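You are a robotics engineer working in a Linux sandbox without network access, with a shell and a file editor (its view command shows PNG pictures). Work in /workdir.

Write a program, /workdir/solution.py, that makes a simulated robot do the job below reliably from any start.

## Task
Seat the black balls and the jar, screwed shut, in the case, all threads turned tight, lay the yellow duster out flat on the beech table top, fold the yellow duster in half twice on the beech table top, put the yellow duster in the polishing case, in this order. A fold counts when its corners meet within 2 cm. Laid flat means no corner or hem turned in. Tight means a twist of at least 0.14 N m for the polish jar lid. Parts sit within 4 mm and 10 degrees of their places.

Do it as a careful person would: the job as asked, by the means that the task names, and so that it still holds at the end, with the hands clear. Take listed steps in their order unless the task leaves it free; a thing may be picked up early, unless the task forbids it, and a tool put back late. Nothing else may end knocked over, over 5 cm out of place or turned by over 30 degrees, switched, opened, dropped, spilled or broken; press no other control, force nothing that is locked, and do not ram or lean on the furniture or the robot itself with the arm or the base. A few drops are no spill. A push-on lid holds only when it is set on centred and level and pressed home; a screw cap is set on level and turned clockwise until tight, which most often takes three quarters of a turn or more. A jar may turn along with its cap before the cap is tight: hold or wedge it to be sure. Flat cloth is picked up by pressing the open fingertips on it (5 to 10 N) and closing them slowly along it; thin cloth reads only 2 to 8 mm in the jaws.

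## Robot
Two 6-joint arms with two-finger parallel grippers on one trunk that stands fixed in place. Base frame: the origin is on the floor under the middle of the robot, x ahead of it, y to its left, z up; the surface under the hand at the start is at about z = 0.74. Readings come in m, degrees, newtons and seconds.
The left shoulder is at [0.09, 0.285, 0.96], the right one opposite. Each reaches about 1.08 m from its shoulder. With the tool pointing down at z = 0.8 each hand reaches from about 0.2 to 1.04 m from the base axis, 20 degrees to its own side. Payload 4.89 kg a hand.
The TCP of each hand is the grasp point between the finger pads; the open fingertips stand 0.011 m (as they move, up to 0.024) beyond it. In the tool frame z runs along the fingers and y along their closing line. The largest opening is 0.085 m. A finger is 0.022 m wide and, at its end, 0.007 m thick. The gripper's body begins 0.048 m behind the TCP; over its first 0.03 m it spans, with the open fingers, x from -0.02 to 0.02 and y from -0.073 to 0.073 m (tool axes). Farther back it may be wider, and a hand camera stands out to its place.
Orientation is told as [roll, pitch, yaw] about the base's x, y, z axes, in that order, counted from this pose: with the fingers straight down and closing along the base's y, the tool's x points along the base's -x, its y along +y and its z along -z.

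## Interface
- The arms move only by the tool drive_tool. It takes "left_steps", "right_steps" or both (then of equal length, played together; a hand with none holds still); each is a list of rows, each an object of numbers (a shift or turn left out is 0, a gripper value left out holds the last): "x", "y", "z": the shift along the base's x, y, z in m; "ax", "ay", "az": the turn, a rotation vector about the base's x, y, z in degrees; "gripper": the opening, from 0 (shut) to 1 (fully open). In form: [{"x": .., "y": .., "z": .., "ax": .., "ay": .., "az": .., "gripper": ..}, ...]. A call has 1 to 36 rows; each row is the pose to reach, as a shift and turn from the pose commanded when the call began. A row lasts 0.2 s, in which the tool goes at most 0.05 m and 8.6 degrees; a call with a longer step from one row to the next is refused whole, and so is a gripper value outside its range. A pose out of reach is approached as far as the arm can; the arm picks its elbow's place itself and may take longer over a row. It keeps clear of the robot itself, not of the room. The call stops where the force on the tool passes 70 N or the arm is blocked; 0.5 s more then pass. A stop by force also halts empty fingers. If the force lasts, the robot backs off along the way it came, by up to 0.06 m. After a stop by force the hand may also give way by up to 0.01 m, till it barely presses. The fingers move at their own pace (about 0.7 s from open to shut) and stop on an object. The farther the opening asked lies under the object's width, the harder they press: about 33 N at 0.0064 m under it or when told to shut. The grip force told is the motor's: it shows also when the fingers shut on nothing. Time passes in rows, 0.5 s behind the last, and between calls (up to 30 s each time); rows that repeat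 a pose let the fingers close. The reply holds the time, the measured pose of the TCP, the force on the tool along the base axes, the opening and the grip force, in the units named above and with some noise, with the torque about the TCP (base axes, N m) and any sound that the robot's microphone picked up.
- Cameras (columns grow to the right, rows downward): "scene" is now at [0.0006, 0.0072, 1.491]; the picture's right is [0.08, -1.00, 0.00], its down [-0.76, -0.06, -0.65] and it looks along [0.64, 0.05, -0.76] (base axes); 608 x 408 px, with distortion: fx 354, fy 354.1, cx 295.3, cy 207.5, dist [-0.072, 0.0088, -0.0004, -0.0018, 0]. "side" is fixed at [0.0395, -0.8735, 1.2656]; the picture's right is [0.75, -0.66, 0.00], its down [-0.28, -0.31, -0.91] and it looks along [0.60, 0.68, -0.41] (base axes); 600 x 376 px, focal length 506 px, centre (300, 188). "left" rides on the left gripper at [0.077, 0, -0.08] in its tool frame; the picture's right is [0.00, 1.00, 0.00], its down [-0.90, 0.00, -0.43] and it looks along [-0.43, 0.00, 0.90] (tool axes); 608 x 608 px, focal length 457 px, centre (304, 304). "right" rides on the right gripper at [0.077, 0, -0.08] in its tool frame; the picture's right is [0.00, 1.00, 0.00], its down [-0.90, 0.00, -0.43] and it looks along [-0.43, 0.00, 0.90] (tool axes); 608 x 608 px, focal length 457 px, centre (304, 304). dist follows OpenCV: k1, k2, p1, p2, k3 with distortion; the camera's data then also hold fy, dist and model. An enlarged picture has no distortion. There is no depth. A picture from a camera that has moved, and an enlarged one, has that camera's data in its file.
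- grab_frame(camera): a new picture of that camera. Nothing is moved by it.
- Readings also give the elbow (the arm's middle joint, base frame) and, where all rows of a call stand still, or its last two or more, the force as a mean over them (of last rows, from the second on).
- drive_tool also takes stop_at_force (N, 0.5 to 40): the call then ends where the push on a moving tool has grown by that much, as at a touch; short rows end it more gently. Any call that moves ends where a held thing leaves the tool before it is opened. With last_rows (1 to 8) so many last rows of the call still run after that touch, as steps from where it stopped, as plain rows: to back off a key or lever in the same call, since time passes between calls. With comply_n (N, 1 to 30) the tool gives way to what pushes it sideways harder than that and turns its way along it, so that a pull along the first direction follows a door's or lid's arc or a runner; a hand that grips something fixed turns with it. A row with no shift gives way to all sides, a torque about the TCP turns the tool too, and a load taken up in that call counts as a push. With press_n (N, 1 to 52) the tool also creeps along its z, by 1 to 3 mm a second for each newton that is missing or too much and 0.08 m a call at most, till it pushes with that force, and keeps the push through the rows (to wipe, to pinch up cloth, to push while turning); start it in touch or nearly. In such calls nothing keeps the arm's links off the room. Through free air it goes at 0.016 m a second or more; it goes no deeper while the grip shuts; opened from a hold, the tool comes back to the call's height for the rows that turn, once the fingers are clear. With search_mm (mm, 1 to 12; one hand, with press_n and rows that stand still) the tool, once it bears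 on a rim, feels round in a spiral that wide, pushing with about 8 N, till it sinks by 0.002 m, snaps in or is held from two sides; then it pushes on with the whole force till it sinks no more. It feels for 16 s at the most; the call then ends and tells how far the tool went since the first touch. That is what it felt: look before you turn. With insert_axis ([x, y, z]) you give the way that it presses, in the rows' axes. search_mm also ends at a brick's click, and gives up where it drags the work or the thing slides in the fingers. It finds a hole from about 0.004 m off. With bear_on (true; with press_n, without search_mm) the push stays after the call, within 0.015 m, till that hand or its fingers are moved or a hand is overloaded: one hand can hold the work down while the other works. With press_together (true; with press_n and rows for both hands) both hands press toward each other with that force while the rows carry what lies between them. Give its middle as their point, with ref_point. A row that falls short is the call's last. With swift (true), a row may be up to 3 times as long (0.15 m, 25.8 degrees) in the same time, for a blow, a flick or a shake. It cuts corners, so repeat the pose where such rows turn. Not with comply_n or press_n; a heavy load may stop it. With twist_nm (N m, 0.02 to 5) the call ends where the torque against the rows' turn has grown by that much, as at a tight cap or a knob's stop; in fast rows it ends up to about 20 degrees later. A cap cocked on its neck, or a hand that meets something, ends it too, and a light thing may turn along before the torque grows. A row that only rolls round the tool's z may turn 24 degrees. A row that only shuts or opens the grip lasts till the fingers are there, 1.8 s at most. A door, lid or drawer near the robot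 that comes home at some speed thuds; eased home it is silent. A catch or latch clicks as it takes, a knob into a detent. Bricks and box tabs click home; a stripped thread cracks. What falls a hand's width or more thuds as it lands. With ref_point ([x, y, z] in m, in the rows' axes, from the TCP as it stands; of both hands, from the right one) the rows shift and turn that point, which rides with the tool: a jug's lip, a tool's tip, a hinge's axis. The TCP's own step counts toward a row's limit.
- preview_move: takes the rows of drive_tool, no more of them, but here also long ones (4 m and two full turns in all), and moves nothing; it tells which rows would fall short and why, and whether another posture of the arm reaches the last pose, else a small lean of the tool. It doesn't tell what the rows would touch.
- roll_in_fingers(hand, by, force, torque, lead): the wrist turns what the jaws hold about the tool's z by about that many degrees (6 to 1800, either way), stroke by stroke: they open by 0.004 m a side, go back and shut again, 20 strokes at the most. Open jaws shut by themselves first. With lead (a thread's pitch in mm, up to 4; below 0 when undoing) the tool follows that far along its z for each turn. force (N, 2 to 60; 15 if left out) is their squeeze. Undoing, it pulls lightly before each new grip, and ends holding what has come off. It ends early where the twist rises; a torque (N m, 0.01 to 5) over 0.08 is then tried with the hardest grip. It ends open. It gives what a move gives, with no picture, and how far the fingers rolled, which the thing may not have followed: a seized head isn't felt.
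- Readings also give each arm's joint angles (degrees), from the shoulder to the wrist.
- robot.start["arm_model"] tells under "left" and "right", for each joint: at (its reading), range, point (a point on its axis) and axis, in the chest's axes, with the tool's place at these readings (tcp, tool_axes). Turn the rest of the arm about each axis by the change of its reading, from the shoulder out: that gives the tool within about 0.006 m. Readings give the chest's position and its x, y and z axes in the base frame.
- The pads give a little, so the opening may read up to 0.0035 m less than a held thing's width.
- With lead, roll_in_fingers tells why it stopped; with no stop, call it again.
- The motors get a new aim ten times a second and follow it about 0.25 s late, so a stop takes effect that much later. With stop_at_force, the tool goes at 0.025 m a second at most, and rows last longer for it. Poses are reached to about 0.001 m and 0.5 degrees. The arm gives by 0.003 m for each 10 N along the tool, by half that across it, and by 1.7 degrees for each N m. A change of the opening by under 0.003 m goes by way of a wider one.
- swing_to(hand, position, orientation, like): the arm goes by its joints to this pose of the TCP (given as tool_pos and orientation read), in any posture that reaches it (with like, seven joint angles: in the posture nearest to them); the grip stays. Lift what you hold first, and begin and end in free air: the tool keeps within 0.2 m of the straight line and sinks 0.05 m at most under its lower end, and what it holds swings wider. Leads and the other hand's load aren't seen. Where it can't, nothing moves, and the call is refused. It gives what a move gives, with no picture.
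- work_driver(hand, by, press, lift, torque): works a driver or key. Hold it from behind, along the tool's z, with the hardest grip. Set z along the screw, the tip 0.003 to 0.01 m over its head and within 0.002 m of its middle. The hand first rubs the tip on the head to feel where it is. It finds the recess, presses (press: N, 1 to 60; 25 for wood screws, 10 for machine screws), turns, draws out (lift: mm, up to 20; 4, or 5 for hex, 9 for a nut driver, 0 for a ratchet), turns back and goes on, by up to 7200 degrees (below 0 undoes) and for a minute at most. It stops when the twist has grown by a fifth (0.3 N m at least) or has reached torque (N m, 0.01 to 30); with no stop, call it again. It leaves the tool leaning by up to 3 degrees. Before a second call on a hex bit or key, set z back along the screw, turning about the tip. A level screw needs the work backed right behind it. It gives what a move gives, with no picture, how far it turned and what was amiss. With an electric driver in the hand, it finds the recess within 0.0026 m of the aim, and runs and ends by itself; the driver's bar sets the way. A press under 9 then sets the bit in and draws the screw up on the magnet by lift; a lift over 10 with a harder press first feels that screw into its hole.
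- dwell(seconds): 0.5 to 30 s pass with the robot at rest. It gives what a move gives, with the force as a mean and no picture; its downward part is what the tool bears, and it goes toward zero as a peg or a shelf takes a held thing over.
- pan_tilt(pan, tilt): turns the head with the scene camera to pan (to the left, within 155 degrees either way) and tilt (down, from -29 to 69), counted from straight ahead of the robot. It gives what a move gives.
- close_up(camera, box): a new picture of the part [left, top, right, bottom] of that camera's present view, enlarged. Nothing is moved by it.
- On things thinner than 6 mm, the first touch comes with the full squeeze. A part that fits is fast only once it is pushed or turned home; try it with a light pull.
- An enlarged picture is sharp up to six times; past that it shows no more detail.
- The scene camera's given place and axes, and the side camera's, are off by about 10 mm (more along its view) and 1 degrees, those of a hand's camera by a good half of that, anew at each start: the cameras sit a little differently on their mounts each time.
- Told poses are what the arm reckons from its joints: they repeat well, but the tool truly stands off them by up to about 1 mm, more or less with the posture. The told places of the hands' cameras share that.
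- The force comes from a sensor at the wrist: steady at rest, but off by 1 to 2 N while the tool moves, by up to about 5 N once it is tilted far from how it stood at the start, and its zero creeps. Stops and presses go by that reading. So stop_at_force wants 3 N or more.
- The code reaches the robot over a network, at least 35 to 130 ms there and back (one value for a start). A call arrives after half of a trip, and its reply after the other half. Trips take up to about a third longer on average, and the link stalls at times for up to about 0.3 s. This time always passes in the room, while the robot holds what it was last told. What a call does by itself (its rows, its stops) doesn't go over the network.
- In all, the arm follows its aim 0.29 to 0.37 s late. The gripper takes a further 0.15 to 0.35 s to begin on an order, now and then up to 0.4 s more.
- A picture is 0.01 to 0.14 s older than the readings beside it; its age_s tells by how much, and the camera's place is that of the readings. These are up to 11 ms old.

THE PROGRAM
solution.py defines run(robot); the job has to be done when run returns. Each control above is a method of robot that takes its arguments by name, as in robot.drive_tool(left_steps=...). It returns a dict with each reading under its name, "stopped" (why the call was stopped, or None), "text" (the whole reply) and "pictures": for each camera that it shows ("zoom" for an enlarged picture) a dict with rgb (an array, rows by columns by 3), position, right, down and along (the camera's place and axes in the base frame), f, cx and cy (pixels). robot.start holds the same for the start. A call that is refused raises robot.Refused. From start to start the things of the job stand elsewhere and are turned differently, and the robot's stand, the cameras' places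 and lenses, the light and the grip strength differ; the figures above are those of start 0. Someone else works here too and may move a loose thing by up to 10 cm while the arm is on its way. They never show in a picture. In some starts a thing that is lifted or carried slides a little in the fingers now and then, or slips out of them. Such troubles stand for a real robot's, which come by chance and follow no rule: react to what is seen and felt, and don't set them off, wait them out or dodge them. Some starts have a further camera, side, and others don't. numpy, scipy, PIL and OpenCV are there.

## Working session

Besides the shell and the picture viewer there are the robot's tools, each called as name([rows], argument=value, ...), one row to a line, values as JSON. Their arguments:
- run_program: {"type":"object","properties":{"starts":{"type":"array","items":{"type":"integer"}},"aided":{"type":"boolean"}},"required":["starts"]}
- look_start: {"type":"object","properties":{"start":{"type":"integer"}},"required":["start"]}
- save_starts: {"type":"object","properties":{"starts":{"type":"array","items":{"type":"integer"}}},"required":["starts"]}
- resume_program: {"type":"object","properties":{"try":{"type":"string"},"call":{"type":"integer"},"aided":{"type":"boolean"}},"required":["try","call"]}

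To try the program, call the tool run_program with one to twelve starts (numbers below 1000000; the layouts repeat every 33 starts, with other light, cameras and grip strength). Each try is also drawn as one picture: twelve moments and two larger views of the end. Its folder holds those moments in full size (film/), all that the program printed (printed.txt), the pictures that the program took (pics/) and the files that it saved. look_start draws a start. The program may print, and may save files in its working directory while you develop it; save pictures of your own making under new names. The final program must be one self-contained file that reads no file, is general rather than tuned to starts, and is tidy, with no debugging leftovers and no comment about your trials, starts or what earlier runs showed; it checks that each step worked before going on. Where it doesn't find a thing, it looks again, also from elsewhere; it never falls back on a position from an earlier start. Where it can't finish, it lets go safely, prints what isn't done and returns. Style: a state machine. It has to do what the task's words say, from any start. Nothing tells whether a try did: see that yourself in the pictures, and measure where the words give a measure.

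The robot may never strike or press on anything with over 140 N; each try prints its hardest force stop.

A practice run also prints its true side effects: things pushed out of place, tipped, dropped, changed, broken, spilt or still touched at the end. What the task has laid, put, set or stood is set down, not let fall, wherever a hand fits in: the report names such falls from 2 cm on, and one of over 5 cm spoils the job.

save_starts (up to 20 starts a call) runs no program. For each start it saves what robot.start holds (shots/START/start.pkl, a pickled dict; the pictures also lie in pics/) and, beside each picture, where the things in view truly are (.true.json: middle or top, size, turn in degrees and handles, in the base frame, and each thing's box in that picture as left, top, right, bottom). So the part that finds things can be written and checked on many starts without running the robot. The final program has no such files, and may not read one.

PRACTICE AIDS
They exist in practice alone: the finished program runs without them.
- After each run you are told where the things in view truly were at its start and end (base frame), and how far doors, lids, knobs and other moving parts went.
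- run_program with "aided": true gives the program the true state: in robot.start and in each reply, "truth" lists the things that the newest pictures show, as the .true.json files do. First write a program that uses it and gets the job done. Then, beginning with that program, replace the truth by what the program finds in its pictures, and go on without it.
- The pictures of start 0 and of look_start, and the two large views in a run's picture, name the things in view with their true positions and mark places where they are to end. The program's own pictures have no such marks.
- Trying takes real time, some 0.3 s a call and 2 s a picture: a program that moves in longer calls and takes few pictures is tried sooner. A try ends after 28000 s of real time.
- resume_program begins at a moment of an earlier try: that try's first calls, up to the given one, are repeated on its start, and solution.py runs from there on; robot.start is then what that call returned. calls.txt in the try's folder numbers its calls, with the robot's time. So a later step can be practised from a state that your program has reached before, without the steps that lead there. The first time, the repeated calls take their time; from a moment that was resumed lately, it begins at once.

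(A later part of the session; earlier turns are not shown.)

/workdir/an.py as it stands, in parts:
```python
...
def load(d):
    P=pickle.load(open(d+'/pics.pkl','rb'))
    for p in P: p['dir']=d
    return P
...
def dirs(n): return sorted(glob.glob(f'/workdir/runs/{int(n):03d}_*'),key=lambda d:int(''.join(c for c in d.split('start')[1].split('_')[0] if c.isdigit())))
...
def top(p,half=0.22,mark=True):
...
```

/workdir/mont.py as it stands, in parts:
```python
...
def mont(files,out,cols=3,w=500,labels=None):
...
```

```bash
cd /workdir; cat src/f_bench.py src/g_parts.py
```

```text
# ---------------------------------------------------------------- looking about

class Bench:
    """What is known of the table and the case, and the ways to look at them."""

    def __init__(self, rig):
        self.rig = rig
        self.table = self.half = self.case = None
        self.views = []
        self.calibrated = set()

    def find_table(self, attempt):
        rig = self.rig
        views = [View(rig.robot.start["pictures"]["scene"])]
        if attempt:
            for pan in (-50, 50, 0):
                rig.call("pan_tilt", pan=pan, tilt=58 - 8 * attempt)
                views.append(View(rig.call("grab_frame", camera="scene")["pictures"]["scene"]))
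        found = find_table(views)
        if found is None:
            raise Setback("the table is not in sight")
        self.table, self.half = found
        rig.facing = self.table.angle

    def on_table(self, point, margin):
        """The nearest point that lies this far inside the table's edges."""
        limit = self.half - margin
        return self.table.to_base(np.clip(self.table.to_local(point), -limit, limit))

    def calibrate(self, attempt):
        """Finds how each hand camera sits, from the grain of the table seen from five sides."""
        rig = self.rig
        for hand in [hand for hand in HANDS if hand not in self.calibrated]:
            arm = rig.arms[hand]
            way = heading(bearing(self.table.origin - arm.base[:2]) + 15 * (0, 1, -1)[attempt % 3])
            spot = above(self.on_table(arm.base[:2] + (0.55 + 0.04 * attempt) * way, 0.14), 0.0)
            out = arm.azimuth(spot)
            shots = []
            for turn, reach, lean in ((0, 0.36, (0, 0)), (-75, 0.28, (0, 12)), (0, 0.27, (-15, 0)),
                                      (10, 0.30, (14, 0)), (75, 0.28, (0, -12))):
                view = rig.look(hand, spot, reach, out + turn, Frame((0, 0), out).to_base(lean))
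                shots.append((view.picture, rig.pose(hand)))
            mount = find_mount(shots, spot)
            if mount is None:
                raise Setback(f"the {hand} camera's pictures do not agree")
            rig.mounts[hand] = mount
            self.calibrated.add(hand)

    def nearer_hand(self, point):
        return min(HANDS, key=lambda hand: distance(self.rig.arms[hand].base[:2], point[:2]))

    def overview(self, point, reach=0.5, hand=None, turn=0.0):
        hand = hand or self.nearer_hand(point)
        self.rig.park(OTHER[hand])
        return self.rig.look(hand, above(point, 0.0), reach, self.rig.arms[hand].azimuth(point) + turn)

    def survey(self, attempt=0):
        """Takes pictures of the whole table top, and finds its edges and the case in them."""
        spots = np.array([[-0.4, 0.55], [-0.4, -0.05], [-0.4, -0.6]]) + 0.15 * heading(120 * attempt) * (attempt > 0)
        self.views = [self.overview(spot, 0.55) for spot in self.table.to_base(spots * self.half)]
        self.table, self.half = find_table(self.views) or (self.table, self.half)
        case = next(filter(None, (find_case(view, self.table) for view in self.views[::-1])), None)
        if case is None:
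            raise Setback("the case is not in sight")
        self.case = case

    def search_views(self):
        """Yields views of the table: those at hand, then new ones, then closer ones from other sides."""
        yield from self.views[::-1]
        self.survey()
        yield from self.views[::-1]
        for along, depth in itertools.product(np.linspace(-0.8, 0.8, 5), (-0.55, 0.4)):
            yield self.overview(self.table.to_base(self.half * (depth, along)), 0.36, turn=60 * np.sign(depth))

    def see_case(self, hand=None, turn=0.0):
        """Measures the case anew; returns a close view of its seats."""
        for _ in range(2):
            view = self.overview(self.case.to_base(POCKET_AT - (0.015, 0)), 0.26, hand, turn)
            case, clarity = fit_case(view, self.case)
            DBG.log("case", case.origin, case.angle, clarity); DBG.pics[-1]["tag"] = "case"  #DBG
            if clarity > 0.33:
                self.case = case
                return view
            self.survey()
        raise Setback("the case's rims do not show")


# ---------------------------------------------------------------- balls, jar and lid

Grasp = namedtuple("Grasp", "hand yaw seat_yaw pitch offset room")
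STROKE, TIGHT = 40, 0.28


class Packer:
    """Seats the balls and the jar in the case and screws the lid on."""

    def __init__(self, bench):
        self.bench, self.rig = bench, bench.rig

    def seats(self, part):
        return self.bench.case.to_base(SOCKETS_AT if part is BALL else [POCKET_AT])

    def free_seats(self, view, part):
        return [seat for seat in self.seats(part)
                if all(distance(place, seat) > 0.003 for place in find_marks(view, part, seat, 0.04, part.seated))]

    def loose(self, view, part, centre, half):
        """The places, as (x, y, height of the foot), of such parts that are not in their seats."""
        bench, places = self.bench, []
        for seen in find_marks(view, part, centre, half):
            pixel = view.project(above(seen, part.mark))
            local = bench.case.to_local(view.ground(pixel, CASE_HEIGHT + part.mark))
            if (abs(local - TRAY_AT) < TRAY_HALF).all():
                foot = CASE_FLOOR
            elif (abs(local) < CASE_HALF).all():
                foot = CASE_HEIGHT
            else:
                foot = REST_LIFT if part is BALL and on_rest(view, seen) else 0.0
            place = view.ground(pixel, foot + part.mark)
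            in_seat = cdist([view.ground(pixel, part.seated + part.mark)], self.seats(part)).min() < 0.003
            if not in_seat and distance(bench.on_table(place, 0.0), place) < 0.01:
                places.append(np.r_[place, foot])
        return places

    def find(self, part):
        """A loose part's place, with a close view of it."""
        bench = self.bench
        for wide in bench.search_views():
            for rough in self.loose(wide, part, wide.ground(wide.centre), 0.5):
                view = bench.overview(rough, 0.26)
                DBG.pics[-1]["tag"] = "find " + part.name  #DBG
                places = self.loose(view, part, rough, 0.14)
                if places:
                    return places[0], view
        raise Setback(f"no loose {part.name} is in sight")

    @staticmethod
    def holding(part, place, yaw, pitch, offset=0.0):
        """The pose in which the fingers hold a part whose foot is at this place."""
        tips = above(place[:2] + offset * heading(yaw), place[2] + part.tips + FINGER_HALF_WIDTH * np.sin(np.radians(pitch)))
        return pose_with(UP * tip_length(part.width), tips, yaw, pitch * heading(yaw))

    def room_around(self, part, place, view):
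        """A function that tells how far points lie from whatever stands beside a part."""
        case = self.bench.case
        plan = Plan(view, place, 0.1, 0.001, place[2] + 0.006)
        body = np.vstack([above(ring(place, part.width * 0.58 + 0.004), place[2] + rise) for rise in (0, part.height)])
        others = plan.seen & ((abs(plan.red - 0.05) > 0.18) | (abs(plan.yellow - 0.02) > 0.22)) & (plan.red > -0.5)
        others &= ~plan.inside(hull(view.ground(view.project(body), place[2] + 0.006)))
        others = ndimage.binary_opening(others | (plan.red < -0.5) & (place[2] != REST_LIFT), iterations=2)
        if place[2] + part.tips < CASE_HEIGHT:
            tray = plan.inside(case.to_base(TRAY_AT + rectangle(TRAY_HALF)))
            others |= plan.inside(case.to_base(rectangle(CASE_HALF))) & ~tray
        room = (ndimage.distance_transform_edt(~others) - ndimage.distance_transform_edt(others)) * plan.scale
        return lambda points: plan.at(room, points)

    def plan_grasp(self, part, place, seat, view):
        """The grasp that has room for the fingers and reaches both the part and its seat with the least pitch."""
        room, case = self.room_around(part, place, view), self.bench.case
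        fingers = np.array([(x, side * (part.width / 2 + y)) for x in np.linspace(-1, 1, 5) * FINGER_HALF_WIDTH
                            for y in (0.002, 0.008, 0.014, 0.02) for side in (1, -1)])
        corner, step = (jar_corner(view, place[:2], place[2]), 60) if part is JAR else (case.angle, 15)
        choices = []
        for (hand, arm), angle in itertools.product(self.rig.arms.items(), range(0, 360, step)):
            turn = wrap(corner + angle - arm.azimuth(place))
            yaw, seat_yaw = arm.azimuth(place) + turn, arm.azimuth(seat) + wrap(case.angle - arm.azimuth(seat), 60)
            stations = [(place, yaw)] + [(seat, seat_yaw + swing * (part is LID)) for swing in (-STROKE, STROKE)]
            pitch = next((pitch for pitch in range(0, 31, 2) if all(
                arm.spare(raised(self.holding(part, *station, pitch), rise)) >= 0
                for station in stations for rise in (0, 0.06))), None)
            if pitch is not None:
                for offset in (0.0, 0.0065, -0.0065) if part is BALL else (0.0,):
                    clear = room(Frame(place[:2], yaw).to_base(fingers + (offset, 0))).min()
                    cost = pitch / 10 + abs(turn) / 120 + distance(arm.base[:2], seat[:2]) + 220 * abs(offset)
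                    choices.append((cost - 200 * min(clear, 0.015) + 5 * (clear <= 0),
                                    Grasp(hand, yaw, seat_yaw, pitch, offset, clear)))
        if not choices:
            raise Setback(f"the {part.name} is out of reach")
        return min(choices)[1]

    def pick(self, part, seat):
        """Closes a hand on a loose part; returns the grasp and the part's place."""
        rig = self.rig
        place, view = self.find(part)
        grasp = self.plan_grasp(part, place, seat, view)
        hand = grasp.hand
        DBG.log("grasp", part.name, place, *grasp)  #DBG
        rig.travel(hand, raised(self.holding(part, place, grasp.yaw, grasp.pitch), 0.06), width=part.width + 0.016)
        places = self.loose(rig.view(hand), part, place, 0.06)
        DBG.pics[-1]["tag"] = "hover " + part.name; DBG.log("hover", *places)  #DBG
        if not places or distance(places[0], place) > 0.004:
            raise Setback(f"the {part.name} is no longer where it was seen")
        pose = self.holding(part, places[0], grasp.yaw, grasp.pitch, grasp.offset)
        rig.move(hand, raised(pose, 0.03), pace=0.02)
        if rig.follow({hand: [pose]}, pace=0.004, stop_at_force=5):
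            if rig.pose(hand)[2] > pose[2] + 0.004:
                raise Setback(f"the fingers met something beside the {part.name}")
            rig.move(hand, raised(rig.pose(hand), 0.001))
        rig.grip([hand], part.width + 0.006, part.width, 0, 0)
        self.check_hold(hand, part)
        return grasp, places[0]

    def check_hold(self, hand, part):
        if not -0.0045 < self.rig.width(hand) - part.width < 0.003:
            raise Setback(f"the {part.name} is not held as it should be")

    def carry(self, part, grasp, place, goal):
        """Takes a held part from its place to another, gently and low over what lies on the way."""
        rig, case = self.rig, self.bench.case
        tall = [(socket, BALL_RADIUS, BALL.seated + BALL.height) for socket in case.to_base(SOCKETS_AT)]
        if part is not JAR:
            jars = [jar for view in self.bench.views for jar in self.loose(view, JAR, case.origin, 0.35)]
            tall += [(jar[:2], 0.025, JAR_HEIGHT + CASE_FLOOR) for jar in jars + [case.to_base(POCKET_AT)]]
        points = np.linspace(place[:2], goal[:2], int(distance(place[:2], goal[:2]) / 0.015) + 2)
        yaws = np.linspace(rig.pose(grasp.hand)[3], grasp.seat_yaw, len(points))
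        feet = [0.007 + max([CASE_HEIGHT] + [height for centre, radius, height in tall
                                             if distance(point, centre) < radius + part.width / 2 + 0.035])
                for point in points]
        way = [self.holding(part, np.r_[point, foot], yaw, grasp.pitch, grasp.offset)
               for point, foot, yaw in [*zip(points, feet, yaws), (goal[:2], goal[2], grasp.seat_yaw)]]
        rig.move(grasp.hand, *way, pace=0.016)
        self.check_hold(grasp.hand, part)

    def bring(self, part, seat, rim):
        """Picks a part up and holds it just over its seat's rim; one that has slid is set aside instead."""
        goal = np.r_[seat, rim + 0.005]
        grasp, place = self.pick(part, goal)
        before = self.rig.view(grasp.hand)
        DBG.pics[-1]["tag"] = "held " + part.name  #DBG
        self.carry(part, grasp, place, goal)
        slide = slide_between(before, self.rig.view(grasp.hand), above(ring(place, part.radius + 0.002), place[2] + part.mark))
        DBG.pics[-1]["tag"] = "brought " + part.name  #DBG
        if slide > 4.5 and part is not BALL:
            self.set_aside(part, grasp, seat)
            raise Setback(f"the {part.name} slid in the fingers")
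        return grasp

    def set_aside(self, part, grasp, seat):
        """Stands a part in the tray, where it can be gripped anew."""
        self.carry(part, grasp, seat, np.r_[self.bench.case.to_base(TRAY_AT + (0.03, 0)), CASE_FLOOR + 0.015])
        self.rig.touch(grasp.hand, 0.025)
        self.leave(grasp.hand, part)

    def leave(self, hand, part):
        rig = self.rig
        rig.grip([hand], part.width + 0.004, part.width + 0.014)
        rig.move(hand, raised(rig.pose(hand), 0.04), pace=0.02)

    def seat_balls(self):
        """Seats one ball; tells whether both were in already."""
        free = self.free_seats(self.bench.see_case(), BALL)
        if free:
            hand = self.bring(BALL, free[0], CASE_HEIGHT).hand
            self.rig.touch(hand, 0.016)
            self.leave(hand, BALL)
        return not free

    def seat_jar(self):
        """Seats the jar; tells whether it was in already."""
        rig = self.rig
        free = self.free_seats(self.bench.see_case(), JAR)
        if not free:
            return True
        grasp = self.bring(JAR, free[0], CASE_HEIGHT)
        hand, home = grasp.hand, self.holding(JAR, np.r_[free[0], JAR.seated], grasp.seat_yaw, grasp.pitch)
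        rig.touch(hand, 0.025, force=12)
        DBG.log("jar over home", rig.pose(hand)[:3] - home[:3])  #DBG
        if rig.pose(hand)[2] > home[2] + 0.006:
            rig.call("drive_tool", **{hand + "_steps": [{"z": 0.0}] * 4}, press_n=12, search_mm=4, insert_axis=[0, 0, -1])
            DBG.log("jar over home", rig.pose(hand)[:3] - home[:3])  #DBG
        if rig.pose(hand)[2] > home[2] + 0.008:
            self.set_aside(JAR, grasp, place_of(TIP, rig.pose(hand)))
            raise Setback("the jar does not enter its pocket")
        self.leave(hand, JAR)
        return False

    def swing(self, grasp, seat, turn, **options):
        """Swings the hand round the jar's axis until it is turned this far from its middle posture."""
        yaws = np.linspace(self.rig.pose(grasp.hand)[3], grasp.seat_yaw + turn, 15)[1:]
        way = [self.holding(LID, np.r_[seat, LID.seated + 0.001], yaw, grasp.pitch) for yaw in yaws]
        return self.rig.follow({grasp.hand: way}, **options)

    def stroke(self, grasp, seat, sense):
        """Grips the lid anew and turns it, clockwise for a sense of -1; tells how far, and if it came to a stop."""
        rig, hand = self.rig, grasp.hand
        rig.grip([hand], LID.width + 0.012)
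        self.swing(grasp, seat, -sense * STROKE)
        rig.grip([hand], LID.width, 0)
        self.check_hold(hand, LID)
        start = rig.pose(hand)[3]
        stopped = self.swing(grasp, seat, sense * STROKE, press_n=6, insert_axis=[0, 0, -1], twist_nm=0.3 + 0.12 * sense)
        return abs(rig.pose(hand)[3] - start), bool(stopped)

    def tighten(self, grasp, seat):
        """Turns the lid on slowly, pressing so that the case stays put; tells whether the twist came to be tight."""
        lever = above(seat, LID.seated) - self.rig.pose(grasp.hand)[:3]
        rows = [{"az": -max(row, 0.0)} for row in range(-8, 19)]
        stopped = self.rig.call("drive_tool", **{grasp.hand + "_steps": rows}, ref_point=lever.tolist(),
                                press_n=16, insert_axis=[0, 0, -1], twist_nm=TIGHT)["stopped"]
        return "torque" in (stopped or "")

    def screw_lid(self):
        """Sets the lid on the jar, which the pocket keeps from turning, and screws it tight."""
        rig = self.rig
        view = self.bench.see_case()
        seat, on_jar = self.seats(LID)[0], not self.free_seats(view, LID)
        if on_jar:
            place = np.r_[seat, LID.seated]
            grasp = self.plan_grasp(LID, place, place, view)
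            rig.travel(grasp.hand, self.holding(LID, place, grasp.seat_yaw, grasp.pitch), 0.14, width=LID.width + 0.02)
        else:
            grasp = self.bring(LID, seat, JAR.seated + JAR_HEIGHT)
            rig.touch(grasp.hand, 0.014, force=8)
        turned = 0.0
        for _ in range(10):
            turn, stopped = self.stroke(grasp, seat, -1)
            turned += turn
            DBG.log("turned", turned, stopped)  #DBG
            if stopped and self.tighten(grasp, seat):
                break
        else:
            raise Setback("the lid does not come tight")
        if turned < 150 and not on_jar:
            for _ in range(int(turned / (2 * STROKE)) + 2):
                self.stroke(grasp, seat, 1)
            raise Setback("the lid came to a stop too early")
        DBG.hook(self, grasp, seat)  #DBG
        self.leave(grasp.hand, LID)
        return not self.free_seats(self.bench.see_case(), LID)
```

```bash
cd /workdir; cat src/h_fold.py exp/e6.py src/dbg.py; cat build.py ed.py an.py
```

```text
# ---------------------------------------------------------------- handling the duster

# A hold pinches at a point with the fingers closing along a bearing, then takes the fingertips through its
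# stops: rows of x, y, height over the table, and the hand's turn since the pinch.
Hold = namedtuple("Hold", "point closing stops")
P = dict(width=0.04, inset=0.013, press=7, release="iron", diagonal=True, follow=1.0)


class Folder:
    """Spreads, folds and stows the duster."""

    def __init__(self, bench):
        self.bench, self.rig = bench, bench.rig
        self.site = self.place = None

    def choose_site(self):
        """The place and direction for spreading the duster that both hands reach best."""
        bench, half = self.bench, DUSTER_SIDE / 2
        case = bench.case.to_base(rectangle(CASE_HALF))
        choices = []
        for depth, along, turn in itertools.product(np.arange(0.19, 0.32, 0.02), np.arange(-0.5, 0.5, 0.02),
                                                    (0, 90, -90)):
            site = Frame(bench.table.to_base([depth - bench.half[0], along]), bench.table.angle + turn)
            apart = -depth_in(case, site.origin)
            if abs(along) < bench.half[1] - 0.23 and apart > half + (0.12 if turn else 0.06):
                reach = max(distance(corner, self.rig.arms[hand].base[:2]) for corner, hand
                            in zip(site.to_base(rectangle(half)), ("left", "left", "right", "right")))
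                room = min(apart, 0.27) + min(depth, 0.22)
                choices.append((max(reach, 0.86) - 0.3 * room + 0.01 * reach + abs(site.angle) / 1000, site))
        return min(choices, key=lambda choice: choice[0])[1]

    def see(self):
        """The duster's shape, from a view of all of it."""
        bench = self.bench
        wide = (find_duster(view, view.ground(view.centre), 0.5, 0.002) for view in bench.search_views())
        for place in itertools.chain([] if self.place is None else [self.place], (shape.centre for shape in wide if shape)):
            for _ in range(3):
                shape = find_duster(bench.overview(place), place)
                if shape is None or shape.whole and distance(shape.centre, place) < 0.08:
                    break
                place = shape.centre
            if shape:
                self.place = shape.centre
                DBG.cloth("seen"); DBG.log("shape", shape.centre, shape.cover, shape.whole); DBG.pics[-1]["tag"] = "duster"  #DBG
                return shape
        raise Setback("the duster is not in sight")

    def postures(self, hand, hold, slack, tilts):
        """The poses in which a hand can pinch for a hold, each with its cost and the tilt that it keeps."""
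        arm, postures = self.rig.arms[hand], []
        azimuths = [arm.azimuth(point) for point in (hold.point, hold.stops[-1])]
        for turn, side, tilt in itertools.product(range(-slack, slack + 1, 15), (90, -90), tilts):
            yaw = azimuths[0] + wrap(hold.closing + side + turn - azimuths[0])
            wound = max(abs(yaw - azimuths[0]), abs(yaw + hold.stops[-1][3] - azimuths[1]))
            pose = arm.pitching(TIP, above(hold.point, 0.0), yaw, tilt) if wound < 155 else None
            if pose is not None:
                postures.append((abs(turn) / 40 + np.linalg.norm(pose[4:]) / 20 + (wound / 140) ** 3, pose, tilt))
        return postures

    def route(self, hand, hold, pose, tilt):
        """The poses from a pinch through the stops of its hold, or None if one is out of reach."""
        poses = [pose] + [self.rig.arms[hand].leaning(TIP, above(stop, stop[2]), pose[3] + stop[3],
                                                      tilt * heading(pose[3] + stop[3]), 34 + int(100 * stop[2]))
                          for stop in hold.stops]
        if any(pose is None for pose in poses):
            return None
        return [raised(pose, FINGER_HALF_WIDTH * np.sin(np.radians(np.linalg.norm(pose[4:])))) for pose in poses]

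    def plan(self, holds, slack=15):
        """The cheapest way to give one or two holds to the hands, as its cost and their routes, or None."""
        tilts = (0,) if len(holds) == 1 else (0, 10, -10, 20, -20)
        postures = {(hand, index): self.postures(hand, hold, slack, tilts)
                    for hand in HANDS for index, hold in enumerate(holds)}

        @functools.cache
        def route(hand, index, choice):
            return self.route(hand, holds[index], *postures[hand, index][choice][1:])

        plans = []
        for hands in itertools.permutations(HANDS, len(holds)):
            options = [[(posture[0], hand, index, choice) for choice, posture in enumerate(postures[hand, index])]
                       for index, hand in enumerate(hands)]
            for picks in sorted(itertools.product(*options), key=lambda picks: sum(pick[0] for pick in picks))[:250]:
                routes = {pick[1]: route(*pick[1:]) for pick in picks}
                if all(routes.values()) and (len(holds) == 1 or all(
                        self.rig.gap(dict(zip(routes, poses))) > 0.02 for poses in zip(*routes.values()))):
                    leans = sum(np.linalg.norm(poses[-1][4:]) for poses in routes.values())
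                    plans.append((sum(pick[0] for pick in picks) + leans / 15, routes))
                    break
        return min(plans, key=lambda plan: plan[0], default=None)

    def hover(self, poses, width, height=0.12):
        """Brings the hands over these poses."""
        rig = self.rig
        goals = {hand: rig.arms[hand].lifted(pose, height) for hand, pose in poses.items()}
        if len(goals) == 1:
            rig.park(OTHER[next(iter(goals))])
        elif any(rig.gap(dict(zip(HANDS, both))) < 0.015
                 for both in zip(*(np.linspace(rig.pose(hand), goals[hand], 12) for hand in HANDS))):
            for hand in HANDS:
                rig.park(hand)
        rig.move_all({hand: rig.way_to(hand, goal, height) for hand, goal in goals.items()}, width=width)

    def pinch(self, poses, inward):
        """Presses the fingertips on the cloth and closes them, the inner one staying where it is."""
        rig, width = self.rig, P["width"]
        self.hover(poses, width)
        rig.move_all({hand: [raised(pose, 0.04), raised(pose, 0.014)] for hand, pose in poses.items()}, pace=0.025)
        for hand in poses:
            rig.touch(hand, 0.02)
        steps = {}
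        for hand, pose in poses.items():
            line = heading(pose[3] + 90)
            x, y = P["follow"] * line * (line @ inward(pose)) * width / 2
            steps[hand + "_steps"] = [{"x": x * lag, "y": y * lag, "gripper": (1 - part) * width / FULL_OPEN}
                                      for lag, part in itertools.pairwise(np.r_[np.linspace(0, 1, 10), 1, 1, 1].tolist())]
        rig.call("drive_tool", **steps, press_n=P["press"])
        rig.follow({hand: [raised(rig.pose(hand), 0.005)] for hand in poses}, pace=0.002)
        rig.grip(poses, 0)
        for hand in poses: rig.view(hand); DBG.pics[-1]["tag"] = "pinched"  #DBG
        self.check_hold(poses)

    def check_hold(self, hands):
        for hand in hands:
            if self.rig.width(hand) < 0.0005:
                raise Setback(f"the {hand} hand has no hold of the duster")

    def release(self, hands, centre):
        """Opens the fingers and strokes outward from the cloth's centre, which lays the pinched spot down."""
        rig, outward = self.rig, {}
        for hand in hands:
            line = heading(rig.pose(hand)[3] + 90)
            outward[hand] = line * np.sign(line @ (place_of(TIP, rig.pose(hand))[:2] - centre))
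        if P["release"] == "press":
            for hand in hands:
                rig.touch(hand, 0.012, 3)
            rig.call("drive_tool", press_n=4, **{hand + "_steps": [
                {"x": outward[hand][0] * 0.02 * lag, "y": outward[hand][1] * 0.02 * lag, "gripper": part * 0.04 / FULL_OPEN}
                for lag, part in itertools.pairwise(np.r_[np.linspace(0, 1, 10), 1].tolist())] for hand in hands})
            rig.follow({hand: [raised(rig.pose(hand), 0.004)] for hand in hands})
        else:
            rig.grip(hands, 0.016)
        rig.follow({hand: [rig.arms[hand].lifted(shifted(rig.pose(hand), 0.04 * outward[hand]), height) for height in (0, 0.1)]
                    for hand in hands}, pace=0.012)

    def perform(self, plan, centre):
        """Pinches, follows the routes of a plan and lets go, leaving the duster about this centre."""
        rig, routes = self.rig, plan[1]
        self.pinch({hand: poses[0] for hand, poses in routes.items()}, lambda pose: unit(self.place - place_of(TIP, pose)[:2]))
        rig.move_all({hand: poses[1:] for hand, poses in routes.items()}, pace=0.03)
        self.check_hold(routes)
        for hand in routes: rig.view(hand); DBG.pics[-1]["tag"] = "laid"  #DBG
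        self.release(routes, centre)
        self.place = centre

    def draw_out(self, tip):
        """Hangs the duster from one tip and trails it over the site, which bares its other corners."""
        table, middle = self.bench.table, self.site.origin
        way = table.axes[1] * np.sign(table.axes[1] @ (middle - self.bench.case.origin))
        stops = [(*point, height, 0.0) for point, height in (
            ((tip.point + self.place) / 2, 0.25), (middle, 0.44), (middle - 0.16 * way, 0.44),
            (middle - 0.16 * way, 0.40), (middle + 0.20 * way, 0.035), (middle + 0.25 * way, 0.005))]
        plan = self.plan([Hold(tip.point + P["inset"] * tip.inward, bearing(tip.inward), divided(stops))], slack=75)
        if plan:
            self.perform(plan, middle + 0.06 * way)
        return bool(plan)

    def spread_plan(self, tips):
        """A plan to lift the duster by two tips and trail it onto the site, toward the robot if that can be done."""
        site, plans = self.site, []
        points = np.array([tip.point + P["inset"] * tip.inward for tip in tips])
        across = bearing(points[0] - points[1]) + 90
        first = Frame(points.mean(axis=0), site.angle + wrap(across - site.angle, 180))
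        swing, over = site.angle - first.angle, (first.origin + self.place) / 2
        body = np.sign(first.to_local(self.place)[0])
        for sense in (-1, 1):
            holds = []
            for point, tip in zip(points, tips):
                side = np.sign(first.to_local(point)[1])
                closing = bearing(tip.inward) if P["diagonal"] else first.angle
                half = first.to_local(point + P["diagonal"] * P["follow"] * P["width"] / 2 * tip.inward)[1] - 0.002 * side
                square = wrap(first.angle - closing, 180)
                stations = [(first.origin + 0.02 * body * first.axes[0], 0.04, 0, 0), (over, 0.22, 0, square),
                            (site.to_base([-0.2 * sense, 0]), 0.36, swing, square),
                            (site.to_base([-0.2 * sense, 0]), 0.30, swing, square),
                            (site.to_base([0.08 * sense, 0]), 0.035, swing, square + 35 * side * sense * P["diagonal"]),
                            (site.to_base([0.125 * sense, 0]), 0.004, swing, square + 40 * side * sense * P["diagonal"])]
                holds.append(Hold(point, closing, divided([(*Frame(middle, first.angle + turn).to_base([0, half]), height, turn + twist)
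                                                           for middle, height, turn, twist in stations])))
            plan = self.plan(holds, slack=45)
            if plan:
                plans.append((plan[0] + 0.3 * sense, plan[1]))
        return min(plans, key=lambda plan: plan[0], default=None)

    def spread(self, shape):
        """Opens the duster further, by two corners if two show, else by one tip."""
        tips, pairs = shape.tips(), []
        for a, b in itertools.combinations(tips, 2) if shape.cover > 0.28 else ():
            span = distance(a.point, b.point)
            across = Frame(a.point, bearing(b.point - a.point)).to_local(shape.outline)[:, 1]
            if 0.15 < span < 0.315:
                pairs.append((a.merit + b.merit + 3 * min(span, 0.28) - 12 * min(across.max(), -across.min()), a, b))
        for merit, a, b in sorted(pairs, key=lambda pair: -pair[0])[:4]:
            plan = merit > 0.9 and self.spread_plan((a, b))
            if plan:
                DBG.log("PAIR", merit, a.point, a.merit, b.point, b.merit, plan[0]); DBG.pics[-1]["picks"] = [a.point, b.point]  #DBG
                self.perform(plan, self.site.origin)
                return
        for tip in sorted(tips, key=lambda tip: -tip.merit - 6 * distance(tip.point, shape.centre)):
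            DBG.log("SINGLE", tip.point, tip.merit); DBG.pics[-1]["picks"] = [tip.point]  #DBG
            if self.draw_out(tip):
                return
        raise Setback("no tip of the duster is in reach")

    def fold_plan(self, corners, layers, hands=2):
        """A plan to lay the first two of four corners on the last two."""
        holds = []
        ends = [(corners[0], corners[1], corners[3], corners[2]), (corners[1], corners[0], corners[2], corners[3])]
        if hands == 1:
            a, b = (corners[0] + corners[1]) / 2, (corners[2] + corners[3]) / 2
            ends = [(a, a, b, b)]
        for corner, beside, goal, beside_goal in ends:
            way = unit(goal - corner)
            inward, back = unit(way + unit(beside - corner)), unit(unit(beside_goal - goal) - way)
            line, last_line = (inward, back) if P["diagonal"] else (way, -way)
            point = corner + P["inset"] * inward
            start = point + P["follow"] * P["width"] / 2 * line
            end = goal + P["inset"] * back + P["follow"] * P["width"] / 2 * last_line
            turn = wrap(bearing(way) - bearing(line), 180) * 2
            stops = [(*(start + (end - start) * (1 - np.cos(angle)) / 2),
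                      0.003 + 0.002 * layers + 0.40 * distance(start, end) * np.sin(angle) ** 1.3, turn * angle / np.pi)
                     for angle in np.linspace(0, np.pi, 21)[1:]]
            holds.append(Hold(point, bearing(line), stops))
        return self.plan(holds)

    def let_go(self):
        rig = self.rig
        holding = [hand for hand in HANDS if rig.width(hand) < 0.02]
        if holding:
            rig.follow({hand: [raised(rig.pose(hand), min(TABLE_Z + 0.04 - rig.pose(hand)[2], 0))] for hand in holding}, pace=0.03)
            rig.grip(holding, 0.04)
            rig.follow({hand: [rig.arms[hand].lifted(rig.pose(hand), 0.12)] for hand in holding})
def run(robot):
    rig=Rig(robot); DBG.rig=rig; DBG.on=True; b=Bench(rig); p=Packer(b); f=Folder(b); S=WHICH(robot)
    V={'A':{},'B':dict(release='press'),'C':dict(inset=.005),'D':dict(inset=.035,width=.036,release='press'),'E':dict(diagonal=False,inset=.02),'F':dict(follow=0.0,inset=.018,release='press')}
    v={0:'A',4:'A',1:'B',6:'B',2:'C',17:'C',3:'D',19:'D',12:'E',9:'E',5:'F',7:'F'}[S]; P.update(V[v]); DBG.log('VARIANT',v,S)
    def T(tag):
        rig.view('right'); DBG.pics[-1]['tag']=tag
        for n in('polish jar','polish jar lid'):
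            for t in DBG.truth(n): DBG.log('TRUE',tag,{k:v for k,v in t.items() if k not in('box','size')})
    def hook(p,g,seat):
        T('tight')
        for i in range(2): p.tighten(g,seat); T('more')
    DBG.hook=hook
    def tr(g):
        try: return g()
        except Setback as e: DBG.log('SETBACK',e); print(str(e)[:70]); f.let_go()
    def fold(n):
        sh=f.see(); DBG.pics[-1]['tag']='before%d'%n; C=sh.corners(); DBG.log('corners',C); DBG.snap(f)
        rolls=[np.roll(C,k,0) for k in range(4)]
        if n==2: rolls=[c for c in rolls if distance(c[0],c[1])<distance(c[1],c[2])]
        plans=[q for q in (f.fold_plan(c,n,1 if n==2 and S in(0,1,2,3,12,5) else 2) for c in rolls) if q]
        if plans: f.perform(min(plans,key=lambda q:q[0]),sh.centre)
    try:
        b.find_table(0); b.calibrate(0); DBG.tag='survey'; b.survey(); DBG.tag=''
        for g in (p.seat_balls,p.seat_jar,p.screw_lid):
            for i in range(5):
                try:
                    if g(): break
                except Setback as e:
                    DBG.log('SETBACK',e); print(str(e)[:70]); rig.grip(['right'],.06); rig.follow({'right':[raised(rig.pose('right'),.05)]})
            else: break
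        f.site=f.choose_site()
        for i in range(5): DBG.snap(f); tr(lambda:f.spread(f.see()))
        tr(lambda:fold(1)); tr(lambda:fold(2)); f.see(); DBG.pics[-1]['tag']='folded'; DBG.snap(f)
    finally: DBG.save()

class _Dbg:
    def __init__(s):
        import time
        s.time=time; s.t0=time.time(); s.n=0; s.pics=[]; s.f=None; s.rig=None; s.tag=''; s.snaps={}; s.on=False
    def log(s,*a):
        if not s.on: return
        if s.f is None: s.f=open('log.txt','w')
        def f(x):
            if isinstance(x,np.ndarray): return str(np.round(x.astype(float),4).tolist())
            if isinstance(x,(float,np.floating)): return '%.4f'%x
            return str(x)
        s.f.write('#%d t%s '%(s.n,s.rig.readings['time'] if s.rig else 0)+' '.join(f(x) for x in a)+'\n'); s.f.flush()
    def call(s,rig,name,args,reply):
        s.rig=rig; s.n+=1; s.on=True
        if name in('grab_frame','close_up'):
            for c,p in reply['pictures'].items():
                q=dict(p); q['rgb']=cv2.imencode('.png',p['rgb'])[1]
                cam=args['camera']
                s.pics.append(dict(n=s.n,tag=s.tag,cam=cam,pic=q,pose=rig.pose(cam) if cam in HANDS else None,mount=rig.mounts[cam].copy() if cam in HANDS else None,truth=reply.get('truth'),t=rig.readings['time']))
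            s.log('  .',name,args,'pic',len(s.pics)-1)
        else:
            hs=[h for h in HANDS if h+'_steps' in args or args.get('hand')==h]
            s.log('  .',name,{k:(len(v) if 'steps' in k else v) for k,v in args.items()},*[x for h in hs for x in (h[0],np.round(rig.pose(h),4)[:3],np.round(rig.pose(h)[3:],1),'w',rig.width(h),'g',rig.readings[h+'_grip_force'],'F',rig.force(h),'Tz',rig.readings[h+'_ft_torque'][2])],'|'.join(l for l in reply['text'].split('\n') if not l.startswith(('time','left_','right_','chest','head','left joints','right joints')))[:330])
    def hook(s,*a): pass
    def truth(s,name,key='centre'):
        return [t for t in (s.rig.readings.get('truth') or []) if t['name']==name and key in t]
    def cloth(s,tag):
        for t in s.truth('yellow duster'): s.log('TRUE',tag,t['own_corners'],'open',t['lies_open'],'top',t['top_z'],{k:v for k,v in t.items() if k not in('own_corners','lies_open','top_z','name','centre','corners','box')})
    def snap(s,f):
        b=f.bench; fr=lambda x:x and (x.origin.tolist(),x.angle)
        s.snaps[s.n]=dict(table=fr(b.table),half=b.half.tolist(),case=fr(b.case),site=fr(f.site),place=None if f.place is None else f.place.tolist(),mounts={h:m.tolist() for h,m in b.rig.mounts.items()},model=b.rig.readings['arm_model'])
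    def save(s):
        import pickle
        s.log('real seconds',s.time.time()-s.t0,'cpu',s.time.process_time())
        pickle.dump(s.pics,open('pics.pkl','wb')); pickle.dump(s.snaps,open('snaps.pkl','wb'))
DBG=_Dbg()
_K={0: [0.634, 0.411, 1.001, 0.512, -0.228, 1.031, 4.7, 49.7], 1: [0.659, 0.358, 0.993, 0.594, -0.227, 1.04, 7.1, 48.4], 2: [0.594, 0.331, 0.996, 0.526, -0.193, 1.042, 7.9, 48.0], 3: [0.516, 0.22, 1.035, 0.526, -0.194, 1.091, 3.4, 45.7], 4: [0.595, 0.311, 0.997, 0.559, -0.216, 1.004, 5.7, 47.3], 5: [0.667, 0.456, 1.009, 0.583, -0.199, 1.018, 5.9, 46.6], 6: [0.529, 0.185, 1.027, 0.555, -0.331, 1.034, -0.2, 49.9], 7: [0.584, 0.275, 1.031, 0.575, -0.193, 1.054, 3.6, 49.1], 8: [0.7, 0.32, 0.999, 0.59, -0.191, 1.042, 3.1, 45.1], 9: [0.595, 0.287, 1.041, 0.537, -0.16, 1.002, 6.7, 42.7], 10: [0.56, -0.032, 1.033, 0.206, -0.923, 1.068, -26.8, 45.0], 11: [0.542, 0.144, 1.07, 0.576, -0.226, 0.999, 0.3, 38.6], 12: [0.528, 0.19, 1.06, 0.584, -0.301, 1.038, 0.9, 47.8], 13: [0.55, 0.109, 1.011, 0.503, -0.322, 1.033, -6.7, 43.4], 14: [0.664, 0.27, 1.031, 0.611, -0.257, 1.057, 4.6, 46.2], 15: [0.599, 0.262, 1.023, 0.625, -0.289, 1.078, -2.7, 47.3], 16: [0.614, 0.169, 1.006, 0.562, -0.331, 1.022, -3.1, 47.9], 17: [0.521, 0.206, 1.043, 0.513, -0.226, 1.072, 4.7, 53.5], 18: [0.619, 0.198, 1.075, 0.616, -0.248, 1.068, 1.3, 45.0], 19: [0.692, 0.311, 1.048, 0.582, -0.335, 1.05, 1.6, 49.9], 20: [0.636, 0.397, 1.014, 0.672, -0.211, 1.004, 8.7, 44.6], 21: [0.503, 0.246, 1.082, 0.582, -0.256, 1.073, 4.5, 50.4], 22: [0.617, 0.331, 1.033, 0.527, -0.189, 1.072, 4.8, 39.0], 23: [0.68, 0.387, 0.986, 0.535, -0.167, 1.024, 13.9, 51.2], 24: [0.641, 0.085, 1.005, 0.584, -0.427, 1.042, -6.0, 42.7], 25: [0.547, 0.123, 1.076, 0.596, -0.316, 0.989, -2.8, 42.8], 26: [0.611, 0.385, 1.023, 0.539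, -0.155, 1.047, 10.5, 47.9], 27: [0.573, 0.362, 1.003, 0.54, -0.15, 1.043, 9.9, 49.9], 28: [0.608, 0.253, 1.067, 0.516, -0.219, 1.025, 2.7, 44.8], 29: [0.624, 0.471, 1.044, 0.545, -0.132, 1.046, 8.3, 48.5], 30: [0.513, 0.225, 1.089, 0.544, -0.133, 1.089, 6.3, 48.5], 31: [0.649, 0.322, 1.052, 0.655, -0.154, 1.045, 1.4, 40.7], 32: [0.529, 0.185, 1.079, 0.649, -0.402, 0.987, -4.0, 49.1]}
def WHICH(robot):
    st=robot.start; return min(_K,key=lambda k:distance(_K[k],list(st['left_tool_pos'])+list(st['right_tool_pos'])+list(st['head pan, tilt'])))
import sys,glob
def build(mode='dbg',extra=None,out='solution.py'):
    t=''.join(open(f).read() for f in sorted(glob.glob('/workdir/src/[a-z]_*.py')))
    if mode=='final': t=''.join(l for l in t.splitlines(True) if '#DBG' not in l)
    else: t+=open('/workdir/src/dbg.py').read()
    if extra: t+='\n'+open(extra).read()
    import symtable,builtins
    top=symtable.symtable(t,'s','exec'); known={x.get_name() for x in top.get_symbols() if x.is_assigned() or x.is_imported() or x.is_namespace()}|set(dir(builtins))
    def walk(tb):
        for x in tb.get_symbols():
            if x.is_global() and x.is_referenced() and x.get_name() not in known: print('UNDEFINED',x.get_name(),'in',tb.get_name())
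        for c in tb.get_children(): walk(c)
    walk(top)
    open('/workdir/'+out,'w').write(t)
if __name__=='__main__':
    build(*sys.argv[1:]); build('dbg',None,'lib.py')
import re
def sub(f,a,b):
    f='/workdir/src/'+f; s=open(f).read(); assert a in s,(f,a); open(f,'w').write(s.replace(a,b))
def fn(f,name,new):
    f='/workdir/src/'+f; s=open(f).read()
    m=re.search(r'^( *)(@\w+\n *)?def '+name+r'\(',s,re.M); ind=m.group(1)
    e=re.compile(r'\n+(?= {0,%d}[^ \n])'%len(ind)).search(s,m.end())
    t=s[:m.start()]+new.strip('\n')+(s[e.start():] if e else '\n') if new else (s[:m.start()]+s[e.end():] if e else s[:m.start()].rstrip()+'\n')
    open(f,'w').write(t)
import sys,pickle,glob,json,os
sys.path.insert(0,'/workdir')
from lib import *
from mont import mont
def load(d):
    P=pickle.load(open(d+'/pics.pkl','rb'))
    for p in P: p['dir']=d
    return P
def view(p):
    q=dict(p['pic']);q['rgb']=cv2.imdecode(q['rgb'],1)
    return View(q) if p['pose'] is None else View.of_hand(q,p['pose'],p['mount'])
def dirs(n): return sorted(glob.glob(f'/workdir/runs/{int(n):03d}_*'),key=lambda d:int(''.join(c for c in d.split('start')[1].split('_')[0] if c.isdigit())))
def true(p,name,key='centre'): return [t for t in (p['truth'] or []) if t['name']==name and key in t]
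def top(p,half=0.22,mark=True):
    v=view(p);c=v.ground([304,226]);s=find_duster(v,c)
    if s: c=s.centre
    pl=Plan(v,c,half,0.001,0.002);im=pl.rgb[...,::-1].copy()
    if mark:
        for t in true(p,'yellow duster'):
            for k in t['own_corners']: cv2.circle(im,tuple(map(int,pl.to_cells(v.ground(v.project(np.array(k)),0.002)))),3,(255,0,0),-1)
        for k in p.get('picks',[]): cv2.circle(im,tuple(map(int,pl.to_cells(k))),9,(0,0,255),2)
    return np.ascontiguousarray(im.transpose(1,0,2)[::-1,::-1])
def states(n,cols=6,w=160,sel=None):
    ims=[];lab=[]
    for d in dirs(n):
        s=d.split('start')[1]
        if sel and s not in sel: continue
        P=[p for p in load(d) if p['tag']=='duster']
        r=[top(p) for p in P];l=[f"{s} #{p['n']}" for p in P]
        k=-len(r)%cols;ims+=r+[np.zeros((10,10,3),'u1')]*k;lab+=l+['']*k
    return ims,lab
```

View /workdir/start0/pics/000_scene.png

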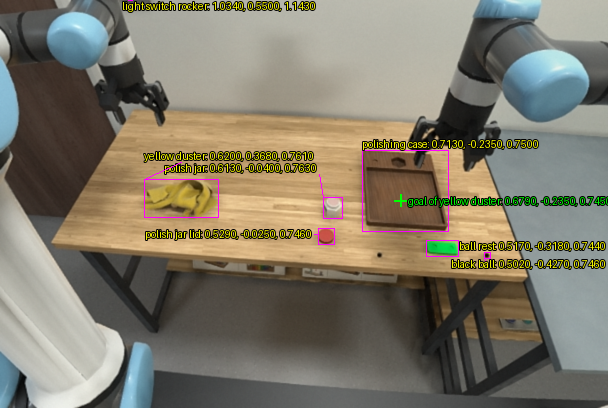

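```bash
cd /workdir; cat mont.py mock.py; ls runs | tail -15; ls runs/009_start12; nproc; free -g
```

```text
import sys,cv2,numpy as np,os
def mont(files,out,cols=3,w=500,labels=None):
    ims=[]
    for i,f in enumerate(files):
        im=cv2.imread(f) if isinstance(f,str) else f
        if im.ndim==2: im=cv2.cvtColor(im,cv2.COLOR_GRAY2BGR)
        im=cv2.resize(im,(w,int(im.shape[0]*w/im.shape[1])),interpolation=cv2.INTER_AREA)
        t=labels[i] if labels else (os.path.basename(f)[:-4] if isinstance(f,str) else '')
        cv2.putText(im,str(t),(3,14),0,.45,(0,0,255),1)
        ims.append(im)
    rows=[]
    for i in range(0,len(ims),cols):
        r=ims[i:i+cols];h=max(x.shape[0] for x in r)
        r=[np.pad(x,((0,h-x.shape[0]),(0,0),(0,0))) for x in r]+[np.zeros((h,w,3),np.uint8)]*(cols-len(r))
        rows.append(np.hstack(r))
    cv2.imwrite(out,np.vstack(rows))
if __name__=='__main__':
    mont(sys.argv[3:],'tmp/m.png',int(sys.argv[1]),int(sys.argv[2]))
import pickle,numpy as np,sys
from scipy.spatial.transform import Rotation as R
class Mock:
    """kinematic stand-in: catches coding errors only"""
    class Refused(Exception): pass
    def __init__(s,n):
        s.start=pickle.load(open(f'/workdir/shots/{n}/start.pkl','rb')); s.r={k:v for k,v in s.start.items() if k!='pictures'}
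    def rep(s): return dict(s.r,stopped=None,text='')
    def dwell(s,seconds): s.r['time']+=seconds+.5; return s.rep()
    def grab_frame(s,camera): return dict(pictures={camera:s.start['pictures'][camera]},text='')
    def drive_tool(s,**k):
        import json; json.dumps(k)
        for h in('left','right'):
            rows=k.get(h+'_steps')
            if not rows: continue
            A=np.array([[r.get(c,0) for c in('x','y','z','ax','ay','az')] for r in [{}]+rows]); n=len(rows); assert n<=36
            assert np.linalg.norm(np.diff(A[:,:3],axis=0),axis=1).max()<.05
            Q=R.from_rotvec(A[:,3:],degrees=True); assert np.degrees((Q[1:]*Q[:-1].inv()).magnitude()).max()<8.6
            s.r[h+'_tool_pos']=list(s.r[h+'_tool_pos']+A[-1,:3]); s.r[h+'_orientation']=list((Q[-1]*R.from_euler('xyz',s.r[h+'_orientation'],degrees=True)).as_euler('xyz',degrees=True))
            if 'gripper' in rows[-1]: s.r[h+'_width']=max(.002,rows[-1]['gripper']*.085)
        s.r['time']+=.2*n+.7
        return s.rep()
008_start3
008_start31
008_start45
009_start0
009_start1
009_start12
009_start17
009_start19
009_start2
009_start3
009_start4
009_start5
009_start6
009_start7
009_start9
calls.txt
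film
film.png
log.txt
pics
pics.pkl
printed.txt
snaps.pkl
solution.py
2
               total        used        free      shared  buff/cache   available
Mem:               3           0           3           0           0           3
Swap:              0           0           0
```

```bash
cd /workdir; python3 - <<'E'
from an import *
ims=[];lab=[]
for d in dirs(9):
    s=d.split('start')[1]
    if s not in ('0','1','6','9','12','4'): continue
    P=[p for p in load(d) if p['tag'] in('duster','before1','before2','folded')]
    r=[top(p) for p in P][-8:];l=[f"{s} #{p['n']}" for p in P][-8:]
    k=8-len(r);ims+=r+[np.zeros((10,10,3),'u1')]*k;lab+=l+['']*k
mont(ims,'tmp/m.png',8,200,lab)
E
tail -30 runs/009_start12/log.txt | cut -c1-420
```

```text
#304 t547.6   . grab_frame {'camera': 'left'} pic 74
#305 t549.9   . drive_tool {'right_steps': 1, 'left_steps': 1} l [0.7894, 0.2059, 0.7735] [-0.1, 0.0, 0.1] w 0.0157 g 0.0000 F [0.4, -0.4, -0.2] Tz 0.0400 r [0.5417, 0.201, 0.7688] [-3.6, -0.1, 0.4] w 0.0164 g 0.0000 F [-0.2, -0.7, 0.2] Tz 0.0100 
#306 t552.7   . drive_tool {'right_steps': 10, 'left_steps': 10} l [0.7884, 0.246, 0.8353] [-0.1, 0.0, 0.1] w 0.0157 g 0.0000 F [0.0, -0.1, 0.1] Tz 0.0100 r [0.5444, 0.2402, 0.8401] [-3.6, -0.1, 0.4] w 0.0164 g 0.0000 F [-0.3, -0.4, -0.7] Tz 0.0100 
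#307 t557.6   . drive_tool {'right_steps': 21} r [0.4828, -0.5737, 1.0903] [-37.2, -0.1, -0.1] w 0.0164 g 0.1000 F [-0.7, 0.2, -0.6] Tz 0.0100 
#308 t560.5   . drive_tool {'left_steps': 11} l [0.6055, 0.1072, 1.1411] [-17.4, -0.2, -0.2] w 0.0851 g 0.2000 F [0.3, -0.1, -0.1] Tz 0.0200 
#309 t561.6   . dwell {'seconds': 0.5} 
#310 t561.6   . grab_frame {'camera': 'left'} pic 75
#311 t563.5   . drive_tool {'left_steps': 5} l [0.6068, 0.1974, 1.1412] [-9.4, -0.2, 0.1] w 0.0851 g 0.1000 F [0.5, -0.4, -0.1] Tz 0.0000 
#312 t564.6   . dwell {'seconds': 0.5} 
#313 t564.6   . grab_frame {'camera': 'left'} pic 76
#313 t564.6 TRUE seen [[0.802, 0.241, 0.761], [0.547, 0.237, 0.759], [0.519, 0.242, 0.75], [0.8, 0.262, 0.741]] open 0.4800 top 0.7620 {}
#313 t564.6 shape [0.666, 0.1877] 0.4819 True
#313 t564.6 corners [[0.8079, 0.2734], [0.5144, 0.2415], [0.5243, 0.0975], [0.8231, 0.1395]]
#314 t568.8   . drive_tool {'left_steps': 12} l [0.5389, 0.1717, 0.8598] [-82.7, -0.2, -0.3] w 0.0395 g 0.1000 F [0.6, -0.1, 0.6] Tz 0.0100 
#315 t570.6   . drive_tool {'left_steps': 5} l [0.5393, 0.1721, 0.7778] [-82.7, 0.2, 0.2] w 0.0395 g 0.1000 F [-0.1, 0.2, 0.8] Tz 0.0200 
#316 t572.5   . drive_tool {'left_steps': 7, 'stop_at_force': 4.0} l [0.5398, 0.172, 0.7641] [-82.7, 0.2, 0.2] w 0.0399 g 0.1000 F [-0.2, 0.1, 1.5] Tz 0.0100 stopped in row 7 (left hand): the force on the tool changed by as much as was asked; the commanded pose now lies on the row's line, as far along as the tool got
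#317 t576.1   . drive_tool {'left_steps': 12, 'press_n': 7} l [0.5597, 0.1749, 0.7659] [-82.8, 0.1, -0.2] w 0.0115 g 23.3000 F [-2.7, -0.2, 7.4] Tz 0.0100 
#318 t577.4   . drive_tool {'left_steps': 3} l [0.5592, 0.1751, 0.768] [-82.8, 0.0, -0.1] w 0.0115 g 23.7000 F [-0.3, -0.2, -0.3] Tz 0.0000 
#319 t578.3   . drive_tool {'left_steps': 1} l [0.5592, 0.1751, 0.7681] [-82.8, 0.0, -0.1] w 0.0115 g 23.9000 F [-0.3, -0.3, -0.1] Tz -0.0100 
#320 t578.3   . grab_frame {'camera': 'left'} pic 77
#321 t583.2   . drive_tool {'left_steps': 20} l [0.7766, 0.2013, 0.7714] [-82.8, 0.0, 0.4] w 0.0115 g 23.9000 F [0.1, -0.5, 0.3] Tz 0.0200 
#322 t583.2   . grab_frame {'camera': 'left'} pic 78
#323 t585.0   . drive_tool {'left_steps': 1} l [0.7766, 0.2013, 0.7715] [-82.8, 0.0, 0.4] w 0.0157 g 0.0000 F [0.0, -0.4, 0.1] Tz 0.0100 
#324 t587.8   . drive_tool {'left_steps': 10} l [0.8157, 0.2061, 0.8396] [-82.8, 0.0, 0.4] w 0.0157 g 0.0000 F [-0.2, -0.2, -0.4] Tz -0.0200 
#325 t590.9   . drive_tool {'left_steps': 12} l [0.6069, 0.1975, 1.1411] [-9.3, 0.3, -0.0] w 0.0847 g 0.1000 F [0.6, 0.2, -0.2] Tz 0.0000 
#326 t592.0   . dwell {'seconds': 0.5} 
#327 t592.0   . grab_frame {'camera': 'left'} pic 79
#327 t592.0 TRUE seen [[0.808, 0.243, 0.754], [0.811, 0.224, 0.745], [0.678, 0.296, 0.741], [0.799, 0.262, 0.741]] open 0.2800 top 0.7710 {}
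#327 t592.0 shape [0.7355, 0.2066] 0.2795 True
#327 t592.0 real seconds 921.5002 cpu 26.3585
```

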